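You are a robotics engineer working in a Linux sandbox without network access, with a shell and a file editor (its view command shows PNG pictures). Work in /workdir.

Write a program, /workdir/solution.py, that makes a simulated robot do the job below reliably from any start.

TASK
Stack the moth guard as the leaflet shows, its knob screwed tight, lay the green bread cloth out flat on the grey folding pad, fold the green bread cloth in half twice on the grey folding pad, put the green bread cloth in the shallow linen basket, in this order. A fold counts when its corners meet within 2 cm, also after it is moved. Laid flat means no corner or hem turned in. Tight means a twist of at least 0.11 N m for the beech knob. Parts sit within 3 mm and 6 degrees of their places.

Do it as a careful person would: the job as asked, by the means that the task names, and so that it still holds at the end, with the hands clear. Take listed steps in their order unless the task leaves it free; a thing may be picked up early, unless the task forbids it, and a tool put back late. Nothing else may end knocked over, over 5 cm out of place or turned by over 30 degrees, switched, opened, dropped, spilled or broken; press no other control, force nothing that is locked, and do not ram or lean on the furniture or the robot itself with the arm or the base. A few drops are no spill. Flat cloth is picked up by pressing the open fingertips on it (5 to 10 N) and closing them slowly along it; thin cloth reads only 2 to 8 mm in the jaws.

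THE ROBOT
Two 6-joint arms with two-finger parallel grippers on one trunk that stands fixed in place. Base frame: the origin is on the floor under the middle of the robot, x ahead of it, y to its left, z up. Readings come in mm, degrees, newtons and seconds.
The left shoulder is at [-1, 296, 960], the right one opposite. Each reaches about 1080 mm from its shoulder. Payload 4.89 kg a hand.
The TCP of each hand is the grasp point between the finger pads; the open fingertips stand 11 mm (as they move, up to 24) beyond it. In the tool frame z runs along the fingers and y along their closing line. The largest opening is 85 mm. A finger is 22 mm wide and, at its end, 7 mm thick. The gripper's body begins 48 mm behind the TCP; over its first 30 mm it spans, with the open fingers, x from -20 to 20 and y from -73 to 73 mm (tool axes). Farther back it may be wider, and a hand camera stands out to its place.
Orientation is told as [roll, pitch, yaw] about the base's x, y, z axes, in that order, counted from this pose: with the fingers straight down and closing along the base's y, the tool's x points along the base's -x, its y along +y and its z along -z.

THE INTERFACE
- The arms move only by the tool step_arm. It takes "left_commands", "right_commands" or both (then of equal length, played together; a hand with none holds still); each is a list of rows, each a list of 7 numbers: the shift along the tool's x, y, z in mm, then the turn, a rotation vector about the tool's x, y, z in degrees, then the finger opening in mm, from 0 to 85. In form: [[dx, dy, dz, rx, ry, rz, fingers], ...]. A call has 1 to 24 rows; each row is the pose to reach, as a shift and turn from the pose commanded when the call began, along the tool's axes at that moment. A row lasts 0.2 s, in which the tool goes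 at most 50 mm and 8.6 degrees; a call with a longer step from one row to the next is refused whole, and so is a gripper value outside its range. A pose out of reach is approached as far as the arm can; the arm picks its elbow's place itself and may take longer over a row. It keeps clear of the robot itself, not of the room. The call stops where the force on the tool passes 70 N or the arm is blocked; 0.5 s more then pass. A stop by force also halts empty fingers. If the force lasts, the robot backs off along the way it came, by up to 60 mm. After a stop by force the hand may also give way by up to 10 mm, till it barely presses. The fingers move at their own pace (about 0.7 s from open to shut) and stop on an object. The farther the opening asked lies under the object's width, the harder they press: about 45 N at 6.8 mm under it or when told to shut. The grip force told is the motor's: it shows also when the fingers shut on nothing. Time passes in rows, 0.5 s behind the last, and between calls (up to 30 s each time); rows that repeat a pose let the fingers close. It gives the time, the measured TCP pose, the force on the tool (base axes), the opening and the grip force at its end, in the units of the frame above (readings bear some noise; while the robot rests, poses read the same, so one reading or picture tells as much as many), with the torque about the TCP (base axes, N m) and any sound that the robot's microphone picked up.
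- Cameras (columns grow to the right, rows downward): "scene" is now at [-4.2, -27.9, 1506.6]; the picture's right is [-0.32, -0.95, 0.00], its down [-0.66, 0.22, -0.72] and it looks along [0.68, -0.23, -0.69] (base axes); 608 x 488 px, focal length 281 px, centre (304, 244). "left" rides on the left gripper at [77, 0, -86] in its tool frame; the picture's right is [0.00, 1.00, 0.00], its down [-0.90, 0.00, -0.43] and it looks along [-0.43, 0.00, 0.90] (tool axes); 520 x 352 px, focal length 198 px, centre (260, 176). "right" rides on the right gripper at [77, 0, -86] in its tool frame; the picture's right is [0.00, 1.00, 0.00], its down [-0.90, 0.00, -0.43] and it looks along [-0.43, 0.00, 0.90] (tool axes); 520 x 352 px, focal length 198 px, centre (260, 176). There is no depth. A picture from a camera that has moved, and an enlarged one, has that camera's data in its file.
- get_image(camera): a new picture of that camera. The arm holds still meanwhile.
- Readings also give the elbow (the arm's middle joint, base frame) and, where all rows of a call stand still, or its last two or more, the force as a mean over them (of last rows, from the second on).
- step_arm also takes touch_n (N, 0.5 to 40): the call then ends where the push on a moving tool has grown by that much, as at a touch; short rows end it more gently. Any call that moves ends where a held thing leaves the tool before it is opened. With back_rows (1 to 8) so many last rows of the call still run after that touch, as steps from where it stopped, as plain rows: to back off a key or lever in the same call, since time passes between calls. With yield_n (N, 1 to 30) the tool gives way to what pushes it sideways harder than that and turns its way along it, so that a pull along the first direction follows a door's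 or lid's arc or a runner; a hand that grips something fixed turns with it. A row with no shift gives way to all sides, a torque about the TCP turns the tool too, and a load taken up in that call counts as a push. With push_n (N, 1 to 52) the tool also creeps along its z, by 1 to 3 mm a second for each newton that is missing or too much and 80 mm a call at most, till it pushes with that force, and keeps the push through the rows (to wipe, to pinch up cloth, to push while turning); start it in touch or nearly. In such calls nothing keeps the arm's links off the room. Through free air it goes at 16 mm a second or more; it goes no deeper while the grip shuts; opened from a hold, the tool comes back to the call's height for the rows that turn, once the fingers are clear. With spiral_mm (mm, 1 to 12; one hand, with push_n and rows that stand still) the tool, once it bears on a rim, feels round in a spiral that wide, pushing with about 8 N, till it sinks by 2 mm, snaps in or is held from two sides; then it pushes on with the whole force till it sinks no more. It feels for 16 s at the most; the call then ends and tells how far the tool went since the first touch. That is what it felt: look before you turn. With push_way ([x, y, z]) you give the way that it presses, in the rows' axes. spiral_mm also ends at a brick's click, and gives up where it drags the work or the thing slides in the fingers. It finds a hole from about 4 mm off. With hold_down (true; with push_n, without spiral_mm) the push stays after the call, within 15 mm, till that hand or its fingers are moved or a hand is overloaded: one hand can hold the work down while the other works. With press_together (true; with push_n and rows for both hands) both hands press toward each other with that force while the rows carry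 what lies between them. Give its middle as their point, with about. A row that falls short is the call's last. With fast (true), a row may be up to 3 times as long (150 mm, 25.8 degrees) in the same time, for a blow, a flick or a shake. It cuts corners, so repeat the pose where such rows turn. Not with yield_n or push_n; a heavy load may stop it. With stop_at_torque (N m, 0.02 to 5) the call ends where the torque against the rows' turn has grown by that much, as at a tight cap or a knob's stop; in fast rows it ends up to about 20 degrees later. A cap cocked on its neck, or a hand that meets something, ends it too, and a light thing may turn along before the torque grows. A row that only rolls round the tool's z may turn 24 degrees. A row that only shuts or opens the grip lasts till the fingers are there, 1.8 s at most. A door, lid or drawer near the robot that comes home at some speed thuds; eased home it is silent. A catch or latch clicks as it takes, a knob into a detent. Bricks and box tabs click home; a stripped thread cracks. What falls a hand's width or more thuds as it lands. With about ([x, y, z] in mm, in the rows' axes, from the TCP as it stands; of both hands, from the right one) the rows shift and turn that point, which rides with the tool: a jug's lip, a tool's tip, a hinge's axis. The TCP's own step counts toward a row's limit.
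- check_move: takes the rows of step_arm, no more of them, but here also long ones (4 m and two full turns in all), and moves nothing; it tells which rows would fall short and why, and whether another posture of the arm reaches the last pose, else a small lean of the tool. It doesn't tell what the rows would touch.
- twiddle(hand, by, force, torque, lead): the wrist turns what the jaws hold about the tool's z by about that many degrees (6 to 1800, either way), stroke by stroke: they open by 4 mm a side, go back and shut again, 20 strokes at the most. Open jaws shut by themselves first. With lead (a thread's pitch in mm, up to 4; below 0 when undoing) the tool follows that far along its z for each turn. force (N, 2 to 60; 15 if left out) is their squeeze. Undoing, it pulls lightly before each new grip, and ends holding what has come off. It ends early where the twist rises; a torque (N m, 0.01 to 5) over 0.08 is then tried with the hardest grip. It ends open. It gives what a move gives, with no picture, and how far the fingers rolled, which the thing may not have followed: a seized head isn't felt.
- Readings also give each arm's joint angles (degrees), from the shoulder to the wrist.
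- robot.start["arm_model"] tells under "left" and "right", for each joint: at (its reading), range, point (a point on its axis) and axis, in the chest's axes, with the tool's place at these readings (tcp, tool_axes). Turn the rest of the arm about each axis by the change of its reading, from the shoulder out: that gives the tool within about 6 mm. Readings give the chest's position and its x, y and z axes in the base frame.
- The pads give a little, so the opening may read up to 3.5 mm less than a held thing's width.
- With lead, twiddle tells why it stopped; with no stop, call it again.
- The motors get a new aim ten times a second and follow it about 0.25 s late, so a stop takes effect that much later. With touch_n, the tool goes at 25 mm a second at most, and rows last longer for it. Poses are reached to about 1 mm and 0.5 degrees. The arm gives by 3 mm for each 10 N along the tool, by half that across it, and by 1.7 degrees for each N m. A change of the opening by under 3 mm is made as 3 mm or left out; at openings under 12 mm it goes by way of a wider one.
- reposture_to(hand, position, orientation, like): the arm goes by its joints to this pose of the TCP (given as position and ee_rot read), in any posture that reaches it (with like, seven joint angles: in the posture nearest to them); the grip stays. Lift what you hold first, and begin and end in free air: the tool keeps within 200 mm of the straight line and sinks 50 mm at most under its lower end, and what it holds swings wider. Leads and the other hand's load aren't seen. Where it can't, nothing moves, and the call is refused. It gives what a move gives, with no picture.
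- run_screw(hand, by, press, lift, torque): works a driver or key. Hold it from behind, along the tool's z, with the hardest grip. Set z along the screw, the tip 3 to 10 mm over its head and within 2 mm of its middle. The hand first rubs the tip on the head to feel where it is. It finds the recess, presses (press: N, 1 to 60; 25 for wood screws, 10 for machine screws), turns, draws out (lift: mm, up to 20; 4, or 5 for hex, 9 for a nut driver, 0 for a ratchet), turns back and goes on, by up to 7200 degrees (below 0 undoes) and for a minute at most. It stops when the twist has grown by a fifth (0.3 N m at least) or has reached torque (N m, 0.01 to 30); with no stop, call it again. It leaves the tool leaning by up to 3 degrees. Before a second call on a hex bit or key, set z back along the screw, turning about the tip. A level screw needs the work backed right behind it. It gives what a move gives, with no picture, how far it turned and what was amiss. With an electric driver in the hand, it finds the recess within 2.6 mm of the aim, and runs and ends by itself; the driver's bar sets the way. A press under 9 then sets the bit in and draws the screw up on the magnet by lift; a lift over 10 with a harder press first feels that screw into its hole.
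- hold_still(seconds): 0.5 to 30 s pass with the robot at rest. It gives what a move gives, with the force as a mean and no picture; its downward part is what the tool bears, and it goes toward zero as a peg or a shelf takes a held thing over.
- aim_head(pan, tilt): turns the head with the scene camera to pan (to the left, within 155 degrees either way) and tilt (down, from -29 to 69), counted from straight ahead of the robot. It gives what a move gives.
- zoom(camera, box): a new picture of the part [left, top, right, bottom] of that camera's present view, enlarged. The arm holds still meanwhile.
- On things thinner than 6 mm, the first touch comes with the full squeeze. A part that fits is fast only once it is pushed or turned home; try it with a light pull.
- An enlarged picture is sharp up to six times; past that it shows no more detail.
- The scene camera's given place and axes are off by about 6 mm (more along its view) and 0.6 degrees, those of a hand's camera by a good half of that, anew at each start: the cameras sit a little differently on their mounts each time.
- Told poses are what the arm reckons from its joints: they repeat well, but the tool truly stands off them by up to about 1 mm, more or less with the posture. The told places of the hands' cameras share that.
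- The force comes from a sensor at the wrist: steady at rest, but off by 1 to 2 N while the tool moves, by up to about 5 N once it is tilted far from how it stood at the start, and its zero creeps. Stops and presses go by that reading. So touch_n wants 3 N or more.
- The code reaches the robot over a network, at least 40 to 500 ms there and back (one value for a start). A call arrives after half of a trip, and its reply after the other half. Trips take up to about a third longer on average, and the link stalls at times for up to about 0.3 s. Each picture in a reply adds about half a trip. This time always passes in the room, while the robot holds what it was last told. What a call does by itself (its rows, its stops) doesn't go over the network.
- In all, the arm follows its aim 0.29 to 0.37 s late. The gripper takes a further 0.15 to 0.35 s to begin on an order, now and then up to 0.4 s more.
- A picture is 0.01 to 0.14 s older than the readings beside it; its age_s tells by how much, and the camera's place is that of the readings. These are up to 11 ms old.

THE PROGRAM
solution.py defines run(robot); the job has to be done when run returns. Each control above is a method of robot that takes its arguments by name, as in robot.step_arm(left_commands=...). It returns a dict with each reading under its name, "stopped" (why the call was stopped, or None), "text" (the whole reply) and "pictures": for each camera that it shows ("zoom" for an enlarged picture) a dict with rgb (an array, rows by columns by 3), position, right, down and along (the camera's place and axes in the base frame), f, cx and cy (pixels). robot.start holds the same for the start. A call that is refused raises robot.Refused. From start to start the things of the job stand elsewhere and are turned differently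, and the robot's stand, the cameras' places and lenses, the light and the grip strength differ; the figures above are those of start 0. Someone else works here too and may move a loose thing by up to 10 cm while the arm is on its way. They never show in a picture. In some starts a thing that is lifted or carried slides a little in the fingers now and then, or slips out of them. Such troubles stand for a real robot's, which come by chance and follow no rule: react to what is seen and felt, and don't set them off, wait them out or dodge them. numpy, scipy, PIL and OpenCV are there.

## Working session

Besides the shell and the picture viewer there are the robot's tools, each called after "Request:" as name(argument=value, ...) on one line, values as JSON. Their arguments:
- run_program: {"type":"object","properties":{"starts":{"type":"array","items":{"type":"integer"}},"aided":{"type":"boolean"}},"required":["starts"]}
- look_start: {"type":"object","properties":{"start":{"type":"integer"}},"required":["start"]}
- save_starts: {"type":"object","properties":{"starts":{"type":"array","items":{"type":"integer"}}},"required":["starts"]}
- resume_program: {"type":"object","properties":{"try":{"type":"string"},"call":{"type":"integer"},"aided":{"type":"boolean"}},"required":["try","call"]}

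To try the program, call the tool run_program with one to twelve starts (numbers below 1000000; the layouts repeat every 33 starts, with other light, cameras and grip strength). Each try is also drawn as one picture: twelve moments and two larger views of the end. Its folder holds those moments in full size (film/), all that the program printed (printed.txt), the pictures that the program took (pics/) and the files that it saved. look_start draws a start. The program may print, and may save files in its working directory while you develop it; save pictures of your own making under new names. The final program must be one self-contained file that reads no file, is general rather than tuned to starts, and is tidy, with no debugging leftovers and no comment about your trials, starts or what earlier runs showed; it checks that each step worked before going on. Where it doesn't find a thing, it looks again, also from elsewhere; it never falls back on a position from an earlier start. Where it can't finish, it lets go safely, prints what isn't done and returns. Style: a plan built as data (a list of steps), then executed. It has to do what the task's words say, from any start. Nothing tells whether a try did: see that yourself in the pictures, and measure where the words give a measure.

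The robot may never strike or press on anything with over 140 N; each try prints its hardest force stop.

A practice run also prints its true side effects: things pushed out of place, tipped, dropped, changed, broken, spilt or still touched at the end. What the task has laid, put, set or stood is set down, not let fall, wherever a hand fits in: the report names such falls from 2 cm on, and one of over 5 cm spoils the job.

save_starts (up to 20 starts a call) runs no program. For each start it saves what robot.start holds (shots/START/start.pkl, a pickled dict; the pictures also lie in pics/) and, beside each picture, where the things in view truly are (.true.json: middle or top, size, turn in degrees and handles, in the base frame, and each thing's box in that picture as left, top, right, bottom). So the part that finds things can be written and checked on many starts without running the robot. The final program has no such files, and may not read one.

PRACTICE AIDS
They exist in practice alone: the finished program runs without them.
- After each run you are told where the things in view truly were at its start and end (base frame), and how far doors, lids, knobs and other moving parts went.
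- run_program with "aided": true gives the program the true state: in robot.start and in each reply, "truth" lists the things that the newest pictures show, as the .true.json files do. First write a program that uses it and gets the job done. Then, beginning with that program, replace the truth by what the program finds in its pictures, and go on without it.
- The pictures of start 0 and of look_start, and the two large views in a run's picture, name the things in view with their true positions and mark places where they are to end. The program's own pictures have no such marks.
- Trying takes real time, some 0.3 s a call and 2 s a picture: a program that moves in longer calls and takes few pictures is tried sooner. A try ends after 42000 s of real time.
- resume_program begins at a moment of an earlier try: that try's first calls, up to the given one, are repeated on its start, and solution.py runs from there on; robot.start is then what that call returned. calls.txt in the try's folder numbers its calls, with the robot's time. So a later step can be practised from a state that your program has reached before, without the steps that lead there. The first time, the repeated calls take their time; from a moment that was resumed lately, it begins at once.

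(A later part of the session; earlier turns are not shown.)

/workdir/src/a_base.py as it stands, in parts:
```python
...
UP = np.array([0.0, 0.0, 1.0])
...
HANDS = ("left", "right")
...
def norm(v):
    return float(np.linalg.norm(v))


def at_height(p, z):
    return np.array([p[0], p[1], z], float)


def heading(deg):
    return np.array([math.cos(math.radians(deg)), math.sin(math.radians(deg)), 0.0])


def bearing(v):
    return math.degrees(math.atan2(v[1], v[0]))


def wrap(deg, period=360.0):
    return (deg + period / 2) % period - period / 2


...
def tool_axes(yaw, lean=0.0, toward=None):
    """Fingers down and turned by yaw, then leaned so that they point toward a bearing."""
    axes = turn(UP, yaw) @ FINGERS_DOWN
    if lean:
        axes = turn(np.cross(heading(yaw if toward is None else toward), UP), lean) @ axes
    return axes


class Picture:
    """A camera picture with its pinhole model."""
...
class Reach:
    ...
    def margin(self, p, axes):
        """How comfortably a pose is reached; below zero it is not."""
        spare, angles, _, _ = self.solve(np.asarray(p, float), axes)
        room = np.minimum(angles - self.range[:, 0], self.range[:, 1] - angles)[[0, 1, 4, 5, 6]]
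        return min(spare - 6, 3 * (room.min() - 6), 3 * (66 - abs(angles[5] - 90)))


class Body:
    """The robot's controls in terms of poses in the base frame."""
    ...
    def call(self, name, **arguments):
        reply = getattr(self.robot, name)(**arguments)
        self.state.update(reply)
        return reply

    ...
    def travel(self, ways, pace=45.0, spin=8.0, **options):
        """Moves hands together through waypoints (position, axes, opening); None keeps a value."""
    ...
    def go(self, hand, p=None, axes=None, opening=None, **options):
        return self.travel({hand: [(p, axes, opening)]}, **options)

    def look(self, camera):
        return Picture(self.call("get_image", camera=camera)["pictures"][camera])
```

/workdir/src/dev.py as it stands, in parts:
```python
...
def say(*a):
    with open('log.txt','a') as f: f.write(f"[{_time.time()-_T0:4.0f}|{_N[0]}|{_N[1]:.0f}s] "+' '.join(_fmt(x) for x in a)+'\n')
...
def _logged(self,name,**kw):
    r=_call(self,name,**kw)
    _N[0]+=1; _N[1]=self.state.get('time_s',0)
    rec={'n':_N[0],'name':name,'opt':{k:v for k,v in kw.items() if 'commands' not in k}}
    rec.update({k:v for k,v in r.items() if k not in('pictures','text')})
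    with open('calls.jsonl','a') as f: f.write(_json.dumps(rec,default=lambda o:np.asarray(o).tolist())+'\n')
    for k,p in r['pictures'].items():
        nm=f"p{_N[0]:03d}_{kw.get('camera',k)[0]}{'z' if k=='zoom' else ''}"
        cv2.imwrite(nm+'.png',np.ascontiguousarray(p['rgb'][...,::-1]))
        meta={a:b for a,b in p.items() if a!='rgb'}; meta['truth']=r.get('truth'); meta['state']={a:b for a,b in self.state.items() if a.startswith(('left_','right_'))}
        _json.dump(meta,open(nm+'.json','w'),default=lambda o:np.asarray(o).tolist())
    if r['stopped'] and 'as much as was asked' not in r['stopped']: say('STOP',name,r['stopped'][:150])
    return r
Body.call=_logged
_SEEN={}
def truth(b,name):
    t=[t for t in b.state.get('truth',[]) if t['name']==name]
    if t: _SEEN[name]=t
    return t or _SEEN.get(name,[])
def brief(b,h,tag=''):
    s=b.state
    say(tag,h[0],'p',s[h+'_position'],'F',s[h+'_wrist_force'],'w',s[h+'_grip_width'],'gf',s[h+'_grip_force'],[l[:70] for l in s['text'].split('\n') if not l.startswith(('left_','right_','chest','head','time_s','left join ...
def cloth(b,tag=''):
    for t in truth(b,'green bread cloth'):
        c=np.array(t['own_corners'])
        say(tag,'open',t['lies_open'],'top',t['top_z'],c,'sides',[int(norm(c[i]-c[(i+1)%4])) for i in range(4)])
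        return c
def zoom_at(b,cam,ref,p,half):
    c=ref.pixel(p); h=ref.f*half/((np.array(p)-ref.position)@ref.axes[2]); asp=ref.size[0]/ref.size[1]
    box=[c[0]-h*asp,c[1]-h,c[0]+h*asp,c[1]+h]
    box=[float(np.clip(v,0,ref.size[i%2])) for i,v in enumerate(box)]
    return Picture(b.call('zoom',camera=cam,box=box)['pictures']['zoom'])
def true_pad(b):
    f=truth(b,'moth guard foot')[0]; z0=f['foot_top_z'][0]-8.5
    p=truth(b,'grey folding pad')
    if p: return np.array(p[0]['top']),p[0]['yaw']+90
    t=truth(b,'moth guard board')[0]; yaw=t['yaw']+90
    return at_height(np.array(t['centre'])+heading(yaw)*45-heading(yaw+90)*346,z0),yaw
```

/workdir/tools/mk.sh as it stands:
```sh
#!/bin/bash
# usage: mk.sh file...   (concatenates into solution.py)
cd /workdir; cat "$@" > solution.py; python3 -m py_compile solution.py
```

View /workdir/view/a.png

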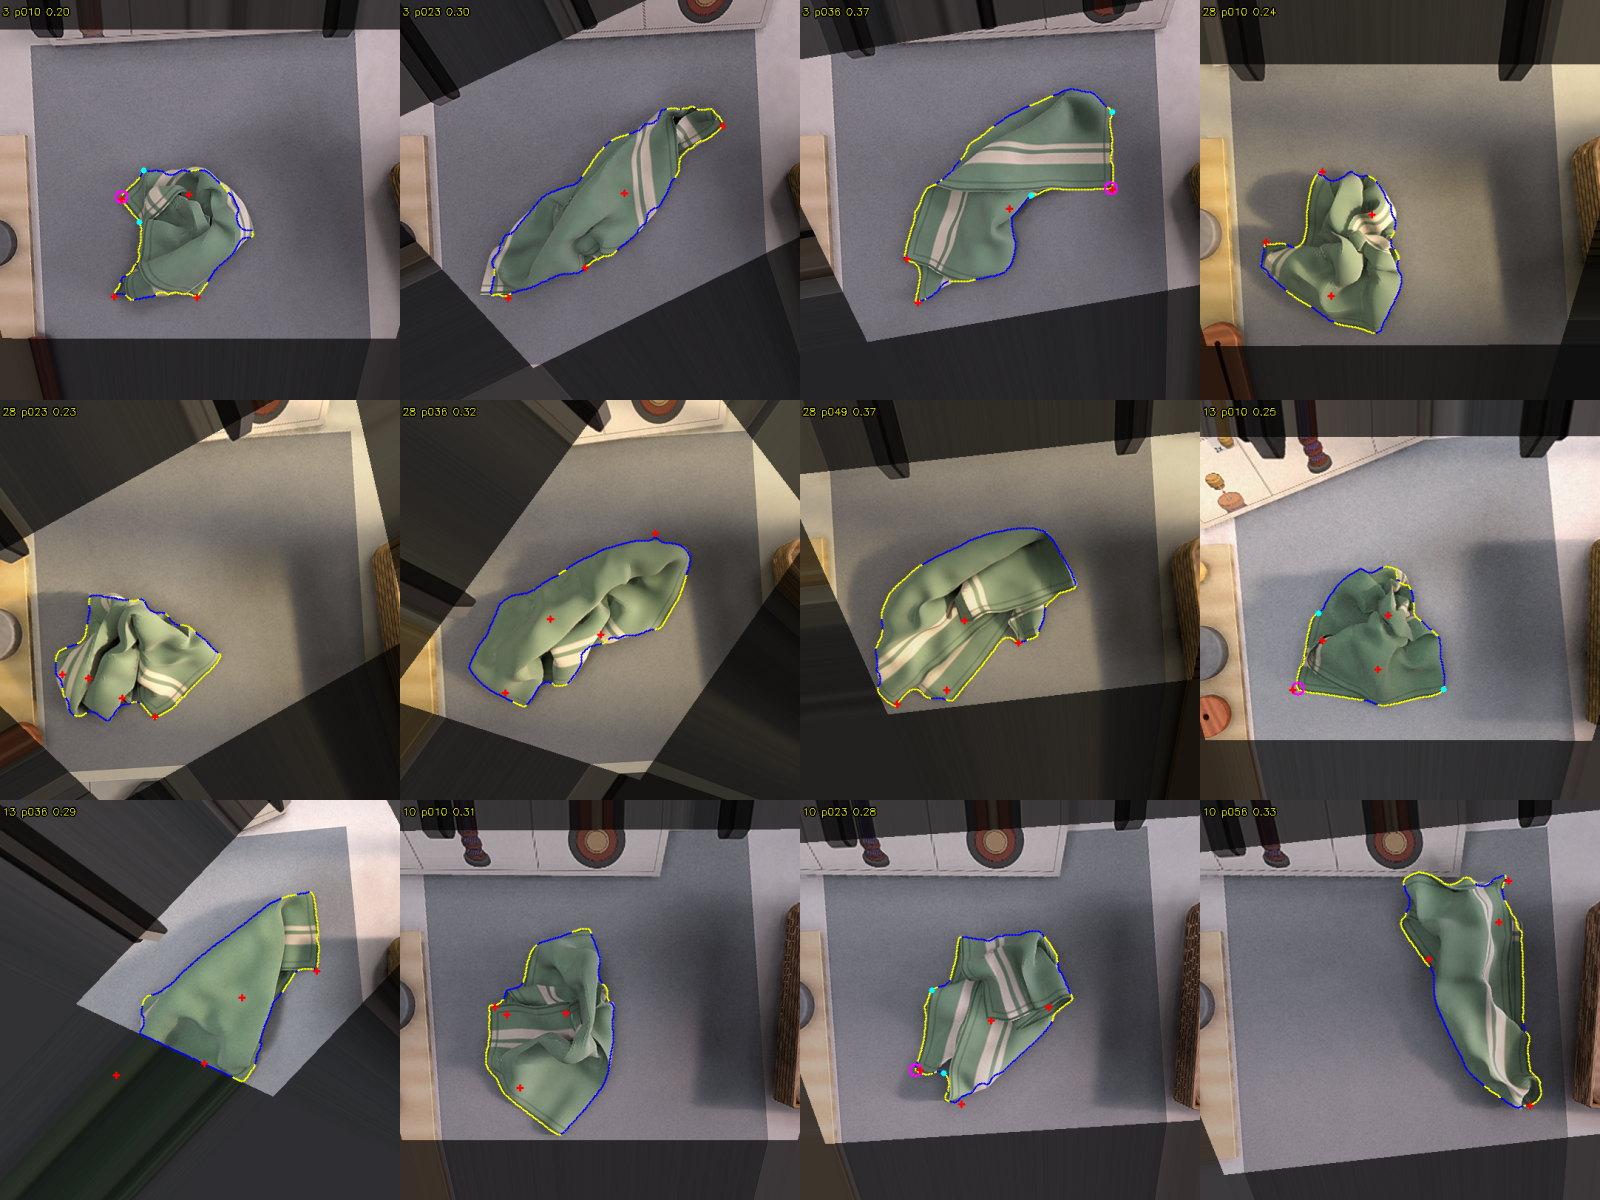

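```bash
cd /workdir; cat > exp/e4.py <<'E'
def lean_for(b,h,tip,yaw,lo=0,toward=None):
    for lean in range(lo,80,3):
        ax=tool_axes(yaw,lean,toward)
        if b.reach[h].margin(tip-22*ax[:,2],ax)>3: return lean
    say('unreachable',h,tip,yaw); return 66
def radial(b,h,p): return bearing(p-b.reach[h].base)
def view(b,h,p,beta,dist=170,lean=70):
    ax=tool_axes(beta,lean)
    b.go(h,p-heading(beta)*dist+UP*60,ax,85)
    b.look(h); b.call('zoom',camera=h,box=[130,30,390,206])
def side_grasp(b,h,p,beta,lean=75,op=70):
    ax=tool_axes(beta,lean)
    b.travel({h:[(p-110*ax[:,2],ax,op),(p-8*ax[:,2],ax,op)]},pace=30)
    b.look(h); cloth(b,'at')
    b.go(h,opening=0); brief(b,h,'air'); b.look(h)
def run(robot):
    b=Body(robot)
    ref=Picture(robot.start['pictures']['scene'])
    c=cloth(b)
    ctr=np.array(truth(b,'green bread cloth')[0]['centre'])
    mid,pyaw=true_pad(b); z0=mid[2]
    ex,ey=heading(pyaw),heading(pyaw+90)
    H=mid-ex*100+ey*60
    bl=radial(b,'left',H); br=radial(b,'right',H)
    b.travel({'left':[(at_height(H-heading(bl)*260,z0+260),tool_axes(bl,70),85)],'right':[(at_height(ctr,z0+150),tool_axes(0),60)]})
    b.go('right',at_height(ctr,z0+55))
    b.go('right',opening=0); brief(b,'right','heap')
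    b.go('right',at_height(H,z0+560),tool_axes(br,15))
    zoom_at(b,'scene',ref,at_height(H,z0+330),300); c=cloth(b,'hang')
    i=np.argmin(c[:,2])
    view(b,'left',c[i],bl+25); view(b,'left',c[i],bl-10); c=cloth(b)
    side_grasp(b,'left',c[i]+UP*20,bl-10)
    d=heading(bl-10); span=min(norm(b.aim['left'][0]-b.aim['right'][0])-60,220)
    b.travel({'left':[(at_height(H-d*40,z0+400),tool_axes(bl-10,60),None)],'right':[(at_height(H+d*(span-40),z0+400),tool_axes(br+30,10),None)]})
    zoom_at(b,'scene',ref,at_height(H,z0+330),300)
    b.go('right',opening=85)
    b.travel({'left':[(at_height(H,z0+600),tool_axes(bl,60),None)],'right':[(at_height(H-heading(75)*230,z0+300),tool_axes(75,60),None)]})
    zoom_at(b,'scene',ref,at_height(H,z0+370),300); c=cloth(b,'hangL'); b.look('left')
    i=np.argmin(c[:,2])
    for be in(70,45,20): view(b,'right',c[i]+UP*30,be,lean=62)
    c=cloth(b)
    side_grasp(b,'right',c[i]+UP*20,45,lean=62)
    b.travel({'left':[(at_height(H-d*150,z0+450),None,None)],'right':[(at_height(H+d*80,z0+450),tool_axes(45,20),None)]})
    zoom_at(b,'scene',ref,at_height(H,z0+330),300);cloth(b,'diag')
    b.go('left',opening=85)
    b.travel({'left':[(at_height(H-d*230,z0+280),tool_axes(bl-10,70),None)],'right':[(at_height(H,z0+540),tool_axes(45,10,br),None)]})
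    for yaw in(45,0,-45,-90):
        b.go('right',axes=tool_axes(yaw,10,br),spin=23)
        b.look('left'); b.call('zoom',camera='left',box=[130,30,390,206]); c=cloth(b,f'turn {yaw}')
    p=b.aim['right'][0]; i=np.argmin(c[:,2]); j=max([(i+1)%4,(i+3)%4],key=lambda j:norm((c[j]-p)[:2]))
    yaw=wrap(-90+bearing(-d)-bearing(c[j]-p)); yaw=np.clip(yaw,br-165,br+165)
    b.travel({'right':[(None,tool_axes((yaw-90)/2,10,br),None),(None,tool_axes(yaw,10,br),None)]},spin=23)
    b.call('hold_still',seconds=0.5); b.look('left'); c=cloth(b,'B')
    side_grasp(b,'left',c[j]+UP*18+d*15,bl-10)
    zoom_at(b,'scene',ref,at_height(H,z0+330),300)
    def both(m,half,z,yaw_):
        o={}
        for h,sg in(('left',1),('right',-1)):
            tip=at_height(m+sg*half*heading(yaw_+90),z)
            y=yaw_-40*sg; ax=tool_axes(y,lean_for(b,h,tip,y,30))
            o[h]=(tip-22*ax[:,2],ax,None)
        return o
    def move(seq,**kw): return b.travel({h:[x[h] for x in seq] for h in HANDS},**kw)
    b.go('right',axes=tool_axes(40,10,br),spin=23)
    yaw=pyaw+5; m=mid+ey*15
    move([both(m-ex*80,115,z0+420,yaw)])
    zoom_at(b,'scene',ref,at_height(m,z0+200),300); c=cloth(b,'two')
    move([both(m-ex*80,155,z0+420,yaw)],touch_n=3,pace=5)
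    for h in HANDS: brief(b,h,'stretch')
    tips=[b.aim[h][0]+22*b.aim[h][1][:,2] for h in HANDS]; half=norm(tips[0]-tips[1])/2-4; say('half',half)
    zoom_at(b,'scene',ref,at_height(m,z0+200),300); c=cloth(b,'two')
    e=heading(yaw)
    move([both(m+e*130,half,z0+340,yaw)],pace=30)
    zoom_at(b,'scene',ref,at_height(m,z0+100),300); c=cloth(b,'far')
    move([both(m+e*x,half,z0+z,yaw) for x,z in((110,300),(20,210),(-70,110),(-165,25))],pace=25)
    zoom_at(b,'scene',ref,at_height(m,z0+100),300); c=cloth(b,'down')
    b.travel({h:[(None,None,40)] for h in HANDS})
    b.travel({h:[(b.aim[h][0]+UP*60-e*30,None,None)] for h in HANDS})
    b.travel({'left':[(np.array([430,60,1000.]),tool_axes(-45,55),85)],'right':[(at_height(mid+[10,0,0],z0+360),tool_axes(0,-3),85)]})
    b.call('zoom',camera='right',box=[100,0,420,216]); c=cloth(b,'flat')
E
python3 - <<'E'
s=open('/workdir/src/dev.py').read()
s=s.replace("    return r\nBody.call","    for k,v in r.items():\n        if 'out of reach' in k or 'itself' in k: say('SHORT',k[:30],str(v)[:110])\n    return r\nBody.call")
open('/workdir/src/dev.py','w').write(s)
E
tools/mk.sh src/a_base.py src/dev.py exp/e4.py
```

```text
(no output)
```

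Request:
run_program(starts=[3,12,27,28], aided=true)

```text
start 3: the program ran to its end; ended at 85 s after 71 calls; force stops 1, the hardest at 156 N; side effects: none; picture: runs/009_start3/film.png
truly, at the start (base frame, mm): moth guard foot middle [765.0, 62.0, 817.0], turned -87.0 degrees; cedar ring middle [629.0, 246.0, 752.0], turned -79.0 degrees; lavender capsule middle [803.0, 198.0, 758.0], turned 12.0 degrees; cedar ring middle [608.0, 138.0, 751.0], turned 63.0 degrees; lavender capsule middle [868.0, 216.0, 758.0], turned -87.0 degrees; cedar ring middle [718.0, 197.0, 754.0], turned -120.0 degrees; lavender capsule middle [889.0, 118.0, 758.0], turned -2.0 degrees; cedar ring middle [618.0, 2.0, 752.0], turned -161.0 degrees; beech knob middle [675.0, 118.0, 759.0], turned -96.0 degrees; green bread cloth middle [842.0, -200.0, 766.0], its own corners [[937.0, -162.0, 744.0], [870.0, -266.0, 740.0], [742.0, -251.0, 740.0], [854.0, -169.0, 771.0]], 20% lying open; grey folding pad top [824.0, -213.0, 739.0], turned -87.0 degrees; basket top [784.0, -616.0, 744.0], turned -72.0 degrees; moth guard board middle [761.0, 129.0, 743.0], turned -87.0 degrees; shallow linen basket middle [784.0, -616.0, 763.0], turned -72.0 degrees
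truly, at the end (base frame, mm): moth guard foot middle [765.0, 62.0, 817.0], turned -87.0 degrees; cedar ring middle [629.0, 246.0, 752.0], turned -79.0 degrees; lavender capsule middle [803.0, 198.0, 758.0], turned 12.0 degrees; cedar ring middle [608.0, 138.0, 751.0], turned 63.0 degrees; lavender capsule middle [868.0, 216.0, 758.0], turned -87.0 degrees; cedar ring middle [718.0, 197.0, 754.0], turned -120.0 degrees; lavender capsule middle [889.0, 118.0, 758.0], turned -2.0 degrees; cedar ring middle [618.0, 2.0, 752.0], turned -161.0 degrees; beech knob middle [675.0, 118.0, 759.0], turned -96.0 degrees; green bread cloth middle [759.0, -177.0, 760.0], its own corners [[771.0, -148.0, 740.0], [785.0, -24.0, 744.0], [772.0, -295.0, 740.0], [793.0, -251.0, 740.0]], 22% lying open; grey folding pad top [824.0, -213.0, 739.0], turned -87.0 degrees; basket top [914.0, -617.0, 744.0], turned -70.0 degrees; moth guard leaflet middle [1136.0, -219.0, 872.0], turned -87.0 degrees; moth guard board middle [761.0, 129.0, 743.0], turned -87.0 degrees

start 12: the program ran to its end; ended at 84 s after 71 calls; force stops 0; side effects: none; picture: runs/009_start12/film.png
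truly, at the start (base frame, mm): moth guard foot middle [800.0, 90.0, 821.0], turned 15.0 degrees; cedar ring middle [627.0, 226.0, 758.0], turned -84.0 degrees; lavender capsule middle [785.0, 207.0, 762.0], turned -174.0 degrees; cedar ring middle [634.0, 146.0, 758.0], turned -84.0 degrees; lavender capsule middle [860.0, 249.0, 762.0], turned -84.0 degrees; cedar ring middle [706.0, 234.0, 758.0], turned -84.0 degrees; lavender capsule middle [897.0, 163.0, 762.0], turned -91.0 degrees; cedar ring middle [597.0, 65.0, 755.0], turned -109.0 degrees; beech knob middle [887.0, 79.0, 763.0], turned 101.0 degrees; green bread cloth middle [745.0, -182.0, 772.0], its own corners [[836.0, -133.0, 749.0], [761.0, -247.0, 744.0], [649.0, -241.0, 744.0], [786.0, -118.0, 767.0]], 20% lying open; grey folding pad top [826.0, -188.0, 743.0], turned -84.0 degrees; basket top [805.0, -564.0, 748.0], turned -88.0 degrees; moth guard board middle [751.0, 157.0, 747.0], turned -84.0 degrees; shallow linen basket middle [805.0, -564.0, 767.0], turned -88.0 degrees
truly, at the end (base frame, mm): moth guard foot middle [800.0, 90.0, 821.0], turned 15.0 degrees; cedar ring middle [627.0, 226.0, 758.0], turned -84.0 degrees; lavender capsule middle [785.0, 207.0, 762.0], turned -174.0 degrees; cedar ring middle [634.0, 146.0, 758.0], turned -84.0 degrees; lavender capsule middle [860.0, 249.0, 762.0], turned -84.0 degrees; cedar ring middle [706.0, 234.0, 758.0], turned -84.0 degrees; lavender capsule middle [897.0, 163.0, 762.0], turned -91.0 degrees; cedar ring middle [597.0, 65.0, 755.0], turned -109.0 degrees; beech knob middle [887.0, 79.0, 763.0], turned 101.0 degrees; green bread cloth middle [804.0, -163.0, 749.0], its own corners [[879.0, 33.0, 746.0], [591.0, -37.0, 744.0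], [678.0, -345.0, 744.0], [972.0, -284.0, 744.0]], 84% lying open; grey folding pad top [826.0, -188.0, 743.0], turned -84.0 degrees; basket top [805.0, -564.0, 748.0], turned -88.0 degrees; moth guard leaflet middle [1127.0, -154.0, 876.0], turned -74.0 degrees; moth guard board middle [751.0, 157.0, 747.0], turned -84.0 degrees

start 27: the program ran to its end; ended at 93 s after 71 calls; force stops 0; side effects: none; picture: runs/009_start27/film.png
truly, at the start (base frame, mm): moth guard foot middle [790.0, 21.0, 820.0], turned -86.0 degrees; cedar ring middle [631.0, 175.0, 750.0], turned -127.0 degrees; lavender capsule middle [820.0, 174.0, 754.0], turned -86.0 degrees; cedar ring middle [691.0, 71.0, 750.0], turned -113.0 degrees; lavender capsule middle [896.0, 179.0, 754.0], turned -86.0 degrees; cedar ring middle [788.0, 106.0, 750.0], turned -155.0 degrees; lavender capsule middle [899.0, 66.0, 754.0], turned 37.0 degrees; cedar ring middle [638.0, -43.0, 748.0], turned -70.0 degrees; beech knob middle [925.0, -2.0, 756.0], turned -64.0 degrees; green bread cloth middle [851.0, -245.0, 759.0], its own corners [[944.0, -223.0, 736.0], [878.0, -313.0, 736.0], [752.0, -289.0, 736.0], [835.0, -169.0, 784.0]], 23% lying open; grey folding pad top [853.0, -252.0, 735.0], turned -86.0 degrees; basket top [809.0, -629.0, 739.0], turned -90.0 degrees; shallow linen basket middle [809.0, -629.0, 756.0], turned -90.0 degrees; moth guard board middle [785.0, 89.0, 739.0], turned -86.0 degrees
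truly, at the end (base frame, mm): moth guard foot middle [790.0, 21.0, 820.0], turned -86.0 degrees; cedar ring middle [631.0, 175.0, 750.0], turned -127.0 degrees; lavender capsule middle [820.0, 174.0, 754.0], turned -86.0 degrees; cedar ring middle [691.0, 71.0, 750.0], turned -113.0 degrees; lavender capsule middle [896.0, 179.0, 754.0], turned -86.0 degrees; cedar ring middle [788.0, 106.0, 750.0], turned -155.0 degrees; lavender capsule middle [899.0, 66.0, 754.0], turned 37.0 degrees; cedar ring middle [638.0, -43.0, 748.0], turned -70.0 degrees; beech knob middle [925.0, -2.0, 756.0], turned -64.0 degrees; green bread cloth middle [741.0, -177.0, 741.0], its own corners [[877.0, -22.0, 736.0], [669.0, -113.0, 736.0], [708.0, -408.0, 736.0], [627.0, -114.0, 777.0]], 44% lying open; grey folding pad top [853.0, -252.0, 735.0], turned -86.0 degrees; basket top [809.0, -629.0, 739.0], turned -90.0 degrees; moth guard leaflet middle [1152.0, -286.0, 867.0], turned -84.0 degrees; moth guard board middle [785.0, 89.0, 739.0], turned -86.0 degrees

start 28: the program ran to its end; ended at 108 s after 71 calls; force stops 0; side effects: none; picture: runs/009_start28/film.png
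truly, at the start (base frame, mm): moth guard foot middle [812.0, 92.0, 835.0], turned -5.0 degrees; cedar ring middle [659.0, 278.0, 764.0], turned -59.0 degrees; lavender capsule middle [878.0, 241.0, 770.0], turned 170.0 degrees; cedar ring middle [707.0, 161.0, 766.0], turned -3.0 degrees; lavender capsule middle [823.0, 173.0, 770.0], turned 21.0 degrees; cedar ring middle [750.0, 244.0, 766.0], turned -87.0 degrees; lavender capsule middle [903.0, 175.0, 770.0], turned -87.0 degrees; cedar ring middle [671.0, 55.0, 766.0], turned 104.0 degrees; beech knob middle [905.0, 107.0, 771.0], turned -65.0 degrees; green bread cloth middle [893.0, -160.0, 774.0], its own corners [[987.0, -129.0, 770.0], [934.0, -227.0, 751.0], [779.0, -188.0, 751.0], [915.0, -20.0, 751.0]], 23% lying open; grey folding pad top [856.0, -178.0, 750.0], turned -87.0 degrees; basket top [809.0, -562.0, 755.0], turned -83.0 degrees; moth guard board middle [791.0, 164.0, 754.0], turned -87.0 degrees
truly, at the end (base frame, mm): moth guard foot middle [812.0, 92.0, 835.0], turned -5.0 degrees; cedar ring middle [659.0, 278.0, 764.0], turned -59.0 degrees; lavender capsule middle [878.0, 241.0, 770.0], turned 170.0 degrees; cedar ring middle [707.0, 161.0, 766.0], turned -3.0 degrees; lavender capsule middle [823.0, 173.0, 770.0], turned 21.0 degrees; cedar ring middle [750.0, 244.0, 766.0], turned -87.0 degrees; lavender capsule middle [903.0, 175.0, 770.0], turned -87.0 degrees; cedar ring middle [671.0, 55.0, 766.0], turned 104.0 degrees; beech knob middle [905.0, 107.0, 771.0], turned -65.0 degrees; green bread cloth middle [776.0, -229.0, 758.0], its own corners [[974.0, -104.0, 751.0], [924.0, -310.0, 760.0], [671.0, -266.0, 751.0], [629.0, -63.0, 751.0]], 63% lying open; grey folding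 pad top [856.0, -178.0, 750.0], turned -87.0 degrees; basket top [815.0, -564.0, 755.0], turned -83.0 degrees; moth guard leaflet middle [1161.0, -125.0, 883.0], turned -82.0 degrees; moth guard board middle [791.0, 164.0, 754.0], turned -87.0 degrees
```

```bash
cd /workdir; for s in 3 12 27 28; do echo == $s; grep -E "STOP|SHORT|air|heap|hang|\] B |stretch|half" runs/009_start$s/log.txt | sed 's/; the commanded.*//; s/open [0-9.]* top [0-9.]*//; s/sides.*//' | cut -c1-150; done; for s in 12 27 28; do ls runs/009_start$s/p*png | tr '\n' ' ' | sed 's/runs.009_start..\///g;s/.png//g'; echo; break; done
```

```text
== 3
[  32|3|12s] heap r p [841.7,-200.4,793.8] F [-0.1,-0.6,0.5] w 2.40 gf 4.50 []
[  43|5|15s] hang  [[717,-180,991],[742,-212,945],[693,-127,1058],[745,-141,1254]] 
[  81|14|25s] air l p [743.3,-209.2,968.5] F [0.4,1.3,-0.6] w 0.00 gf 25.20 []
[ 102|20|32s] hangL  [[893,-399,740],[1018,-433,746],[748,-391,740],[816,-188,755]] 
[ 117|31|42s] STOP step_arm stopped in row 8 (right hand): the force on the tool passed its limit at 156 N (the readings are from after the stop)
[ 141|33|48s] air r p [881.1,-405.8,767.7] F [1.7,3.1,2.2] w 3.10 gf 13.60 []
[ 219|53|65s] B  [[738,-149,928],[677,-72,1100],[738,-189,1188],[804,-138,967]] 
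[ 242|56|70s] air l p [681,-76.5,1121] F [0.8,0.4,-0.5] w 1.90 gf 40.10 []
[ 254|59|72s] SHORT right hand out of reach, appro row 2 (row 2: joint 6 at its end (1 is at the shoulder); short by 1.0 mm and 21.0 degrees)
[ 261|60|73s] SHORT right hand out of reach, appro row 1 (row 1: joint 6 at its end (1 is at the shoulder); short by 8.0 mm and 7.0 degrees)
[ 270|62|74s] SHORT right hand out of reach, appro row 1 (row 1: joint 6 at its end (1 is at the shoulder); short by 3.0 mm and 3.0 degrees)
[ 270|62|74s] stretch l p [683.6,-75.8,1125.6] F [0.7,0.4,-1] w 1.90 gf 41.20 ['right hand out of reach, approached as far as the arm can: row 1 (row 
[ 270|62|74s] stretch r p [721.9,-164.2,1278.4] F [0.1,0.5,-0.5] w 3.10 gf 12.90 ['right hand out of reach, approached as far as the arm can: row 1 (r
[ 270|62|74s] half 74.81
[ 279|64|75s] SHORT right hand out of reach, appro row 1 (row 1: joint 6 at its end (1 is at the shoulder); short by 14.0 mm and 7.0 degrees)
[ 290|66|77s] SHORT right hand out of reach, appro row 1 (row 1: joint 6 at its end (1 is at the shoulder); short by 14.0 mm and 7.0 degrees)
== 12
[  29|3|10s] heap r p [745.2,-181.9,798.5] F [0.1,-0.2,1] w 4.80 gf 8.70 []
[  46|5|13s] hang  [[753,-104,1094],[773,-181,1124],[667,-164,1182],[748,-94,1244]] 
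[ 117|14|25s] air l p [742.4,-95.2,1117] F [1.9,1.8,-0.1] w 2.40 gf 13.20 []
[ 143|20|31s] hangL  [[715,-135,1330],[676,-131,1061],[750,-156,900],[807,-157,1066]] 
[ 173|33|41s] air r p [748.1,-144.9,924.9] F [-0.5,0.2,1.1] w 1.70 gf 29.20 []
[ 238|53|56s] B  [[633,-175,812],[682,-53,998],[728,-128,1238],[758,-139,942]] 
[ 254|56|61s] air l p [686.6,-58.7,1018.2] F [1.8,1.9,0.3] w 1.70 gf 29.70 []
[ 294|62|68s] stretch l p [706.4,-31.8,1181.5] F [0.5,-1.2,-0.6] w 1.90 gf 30.20 []
[ 294|62|68s] stretch r p [765.7,-333.1,1182.4] F [-0.8,2.4,0.3] w 1.70 gf 30.30 []
[ 294|62|68s] half 142.44
== 27
[  17|3|8s] heap r p [851.1,-243.9,790.5] F [-0.6,0.8,0.5] w 2.40 gf 18.20 []
[  32|5|11s] hang  [[760,-196,1023],[818,-222,1090],[739,-245,1133],[657,-140,1138]] 
[  86|14|25s] air l p [754.3,-186.4,1044.4] F [-4.1,0.2,1] w 2.40 gf 9.30 []
[ 116|20|32s] hangL  [[757,-206,1310],[726,-170,1038],[869,-214,902],[787,-269,1047]] 
[ 169|33|46s] air r p [858.2,-222.6,923.8] F [0.1,1.7,-1.3] w 1.80 gf 29.30 []
[ 255|53|64s] B  [[705,-220,803],[745,-194,938],[755,-197,1237],[749,-141,986]] 
[ 281|56|70s] air l p [753.6,-145.9,1005.6] F [-4.3,0.7,1.4] w 2.80 gf 29.60 []
[ 318|62|77s] stretch l p [741.6,-100.4,1174] F [-0.2,-1.2,0] w 2.80 gf 29.80 []
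[ 318|62|77s] stretch r p [786.4,-386.2,1174] F [-0.5,2.5,-1.3] w 1.80 gf 29.70 []
[ 318|62|77s] half 133.60
== 28
[  30|3|11s] heap r p [893,-159.6,805.7] F [1.3,0.1,1.2] w 3.50 gf 9.60 []
[  46|5|14s] hang  [[770,-123,1055],[777,-152,1025],[746,-139,1112],[797,-64,1150]] 
[  92|14|26s] air l p [771,-142.3,1045.3] F [1.7,-0.6,-0.2] w 0.00 gf 32.40 []
[ 118|20|35s] hangL  [[872,-271,751],[923,-294,759],[852,-280,751],[891,-171,751]] 
[ 175|33|55s] air r p [865.3,-277.5,780.6] F [-0.7,-7.5,14.2] w 3.30 gf 18.10 []
[ 298|53|76s] B  [[747,-138,946],[725,-167,1045],[701,-118,1214],[687,-79,1066]] 
[ 330|56|82s] air l p [691.3,-84.3,1085.4] F [1.6,-0.1,-0.1] w 1.50 gf 42.50 []
[ 379|62|90s] stretch l p [748.5,-53.4,1189.6] F [0.9,-8.5,-0.6] w 1.50 gf 43.20 []
[ 379|62|90s] stretch r p [784.1,-283.8,1187.8] F [1.3,6.2,-0.2] w 2.90 gf 42.40 []
[ 379|62|90s] half 105.28
[ 454|70|107s] SHORT right hand out of reach, appro row 8 (row 8: joint 3 at its end (1 is at the shoulder); short by 20.0 mm and 3.0 degrees)
p005_sz p007_l p008_lz p010_l p011_lz p013_l p015_l p017_sz p020_sz p021_l p023_r p024_rz p026_r p027_rz p029_r p030_rz p032_r p034_r p036_sz p040_l p041_lz p043_l p044_lz p046_l p047_lz p049_l p050_lz p053_l p055_l p057_l p058_sz p061_sz p063_sz p065_sz p067_sz p071_rz 
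```

```bash
cd /workdir && ls && wc -l src/* exp/* tools/* && ls runs | tail -20
```

```text
__pycache__
exp
pics
runs
shots
solution.py
src
start0
tools
view
  204 src/a_base.py
  133 src/d_outline.py
   54 src/dev.py
   36 exp/e1.py
   34 exp/e2.py
   81 exp/e3.py
   80 exp/e4.py
    8 tools/calls.py
   28 tools/lib.py
    3 tools/mk.sh
   13 tools/mont.py
   23 tools/showout.py
  697 total
002_start1
004_start0
006_start11
007_start0
007_start10
007_start13
007_start3
008_start10
008_start13
008_start28
008_start3
009_start12
009_start27
009_start28
009_start3
```

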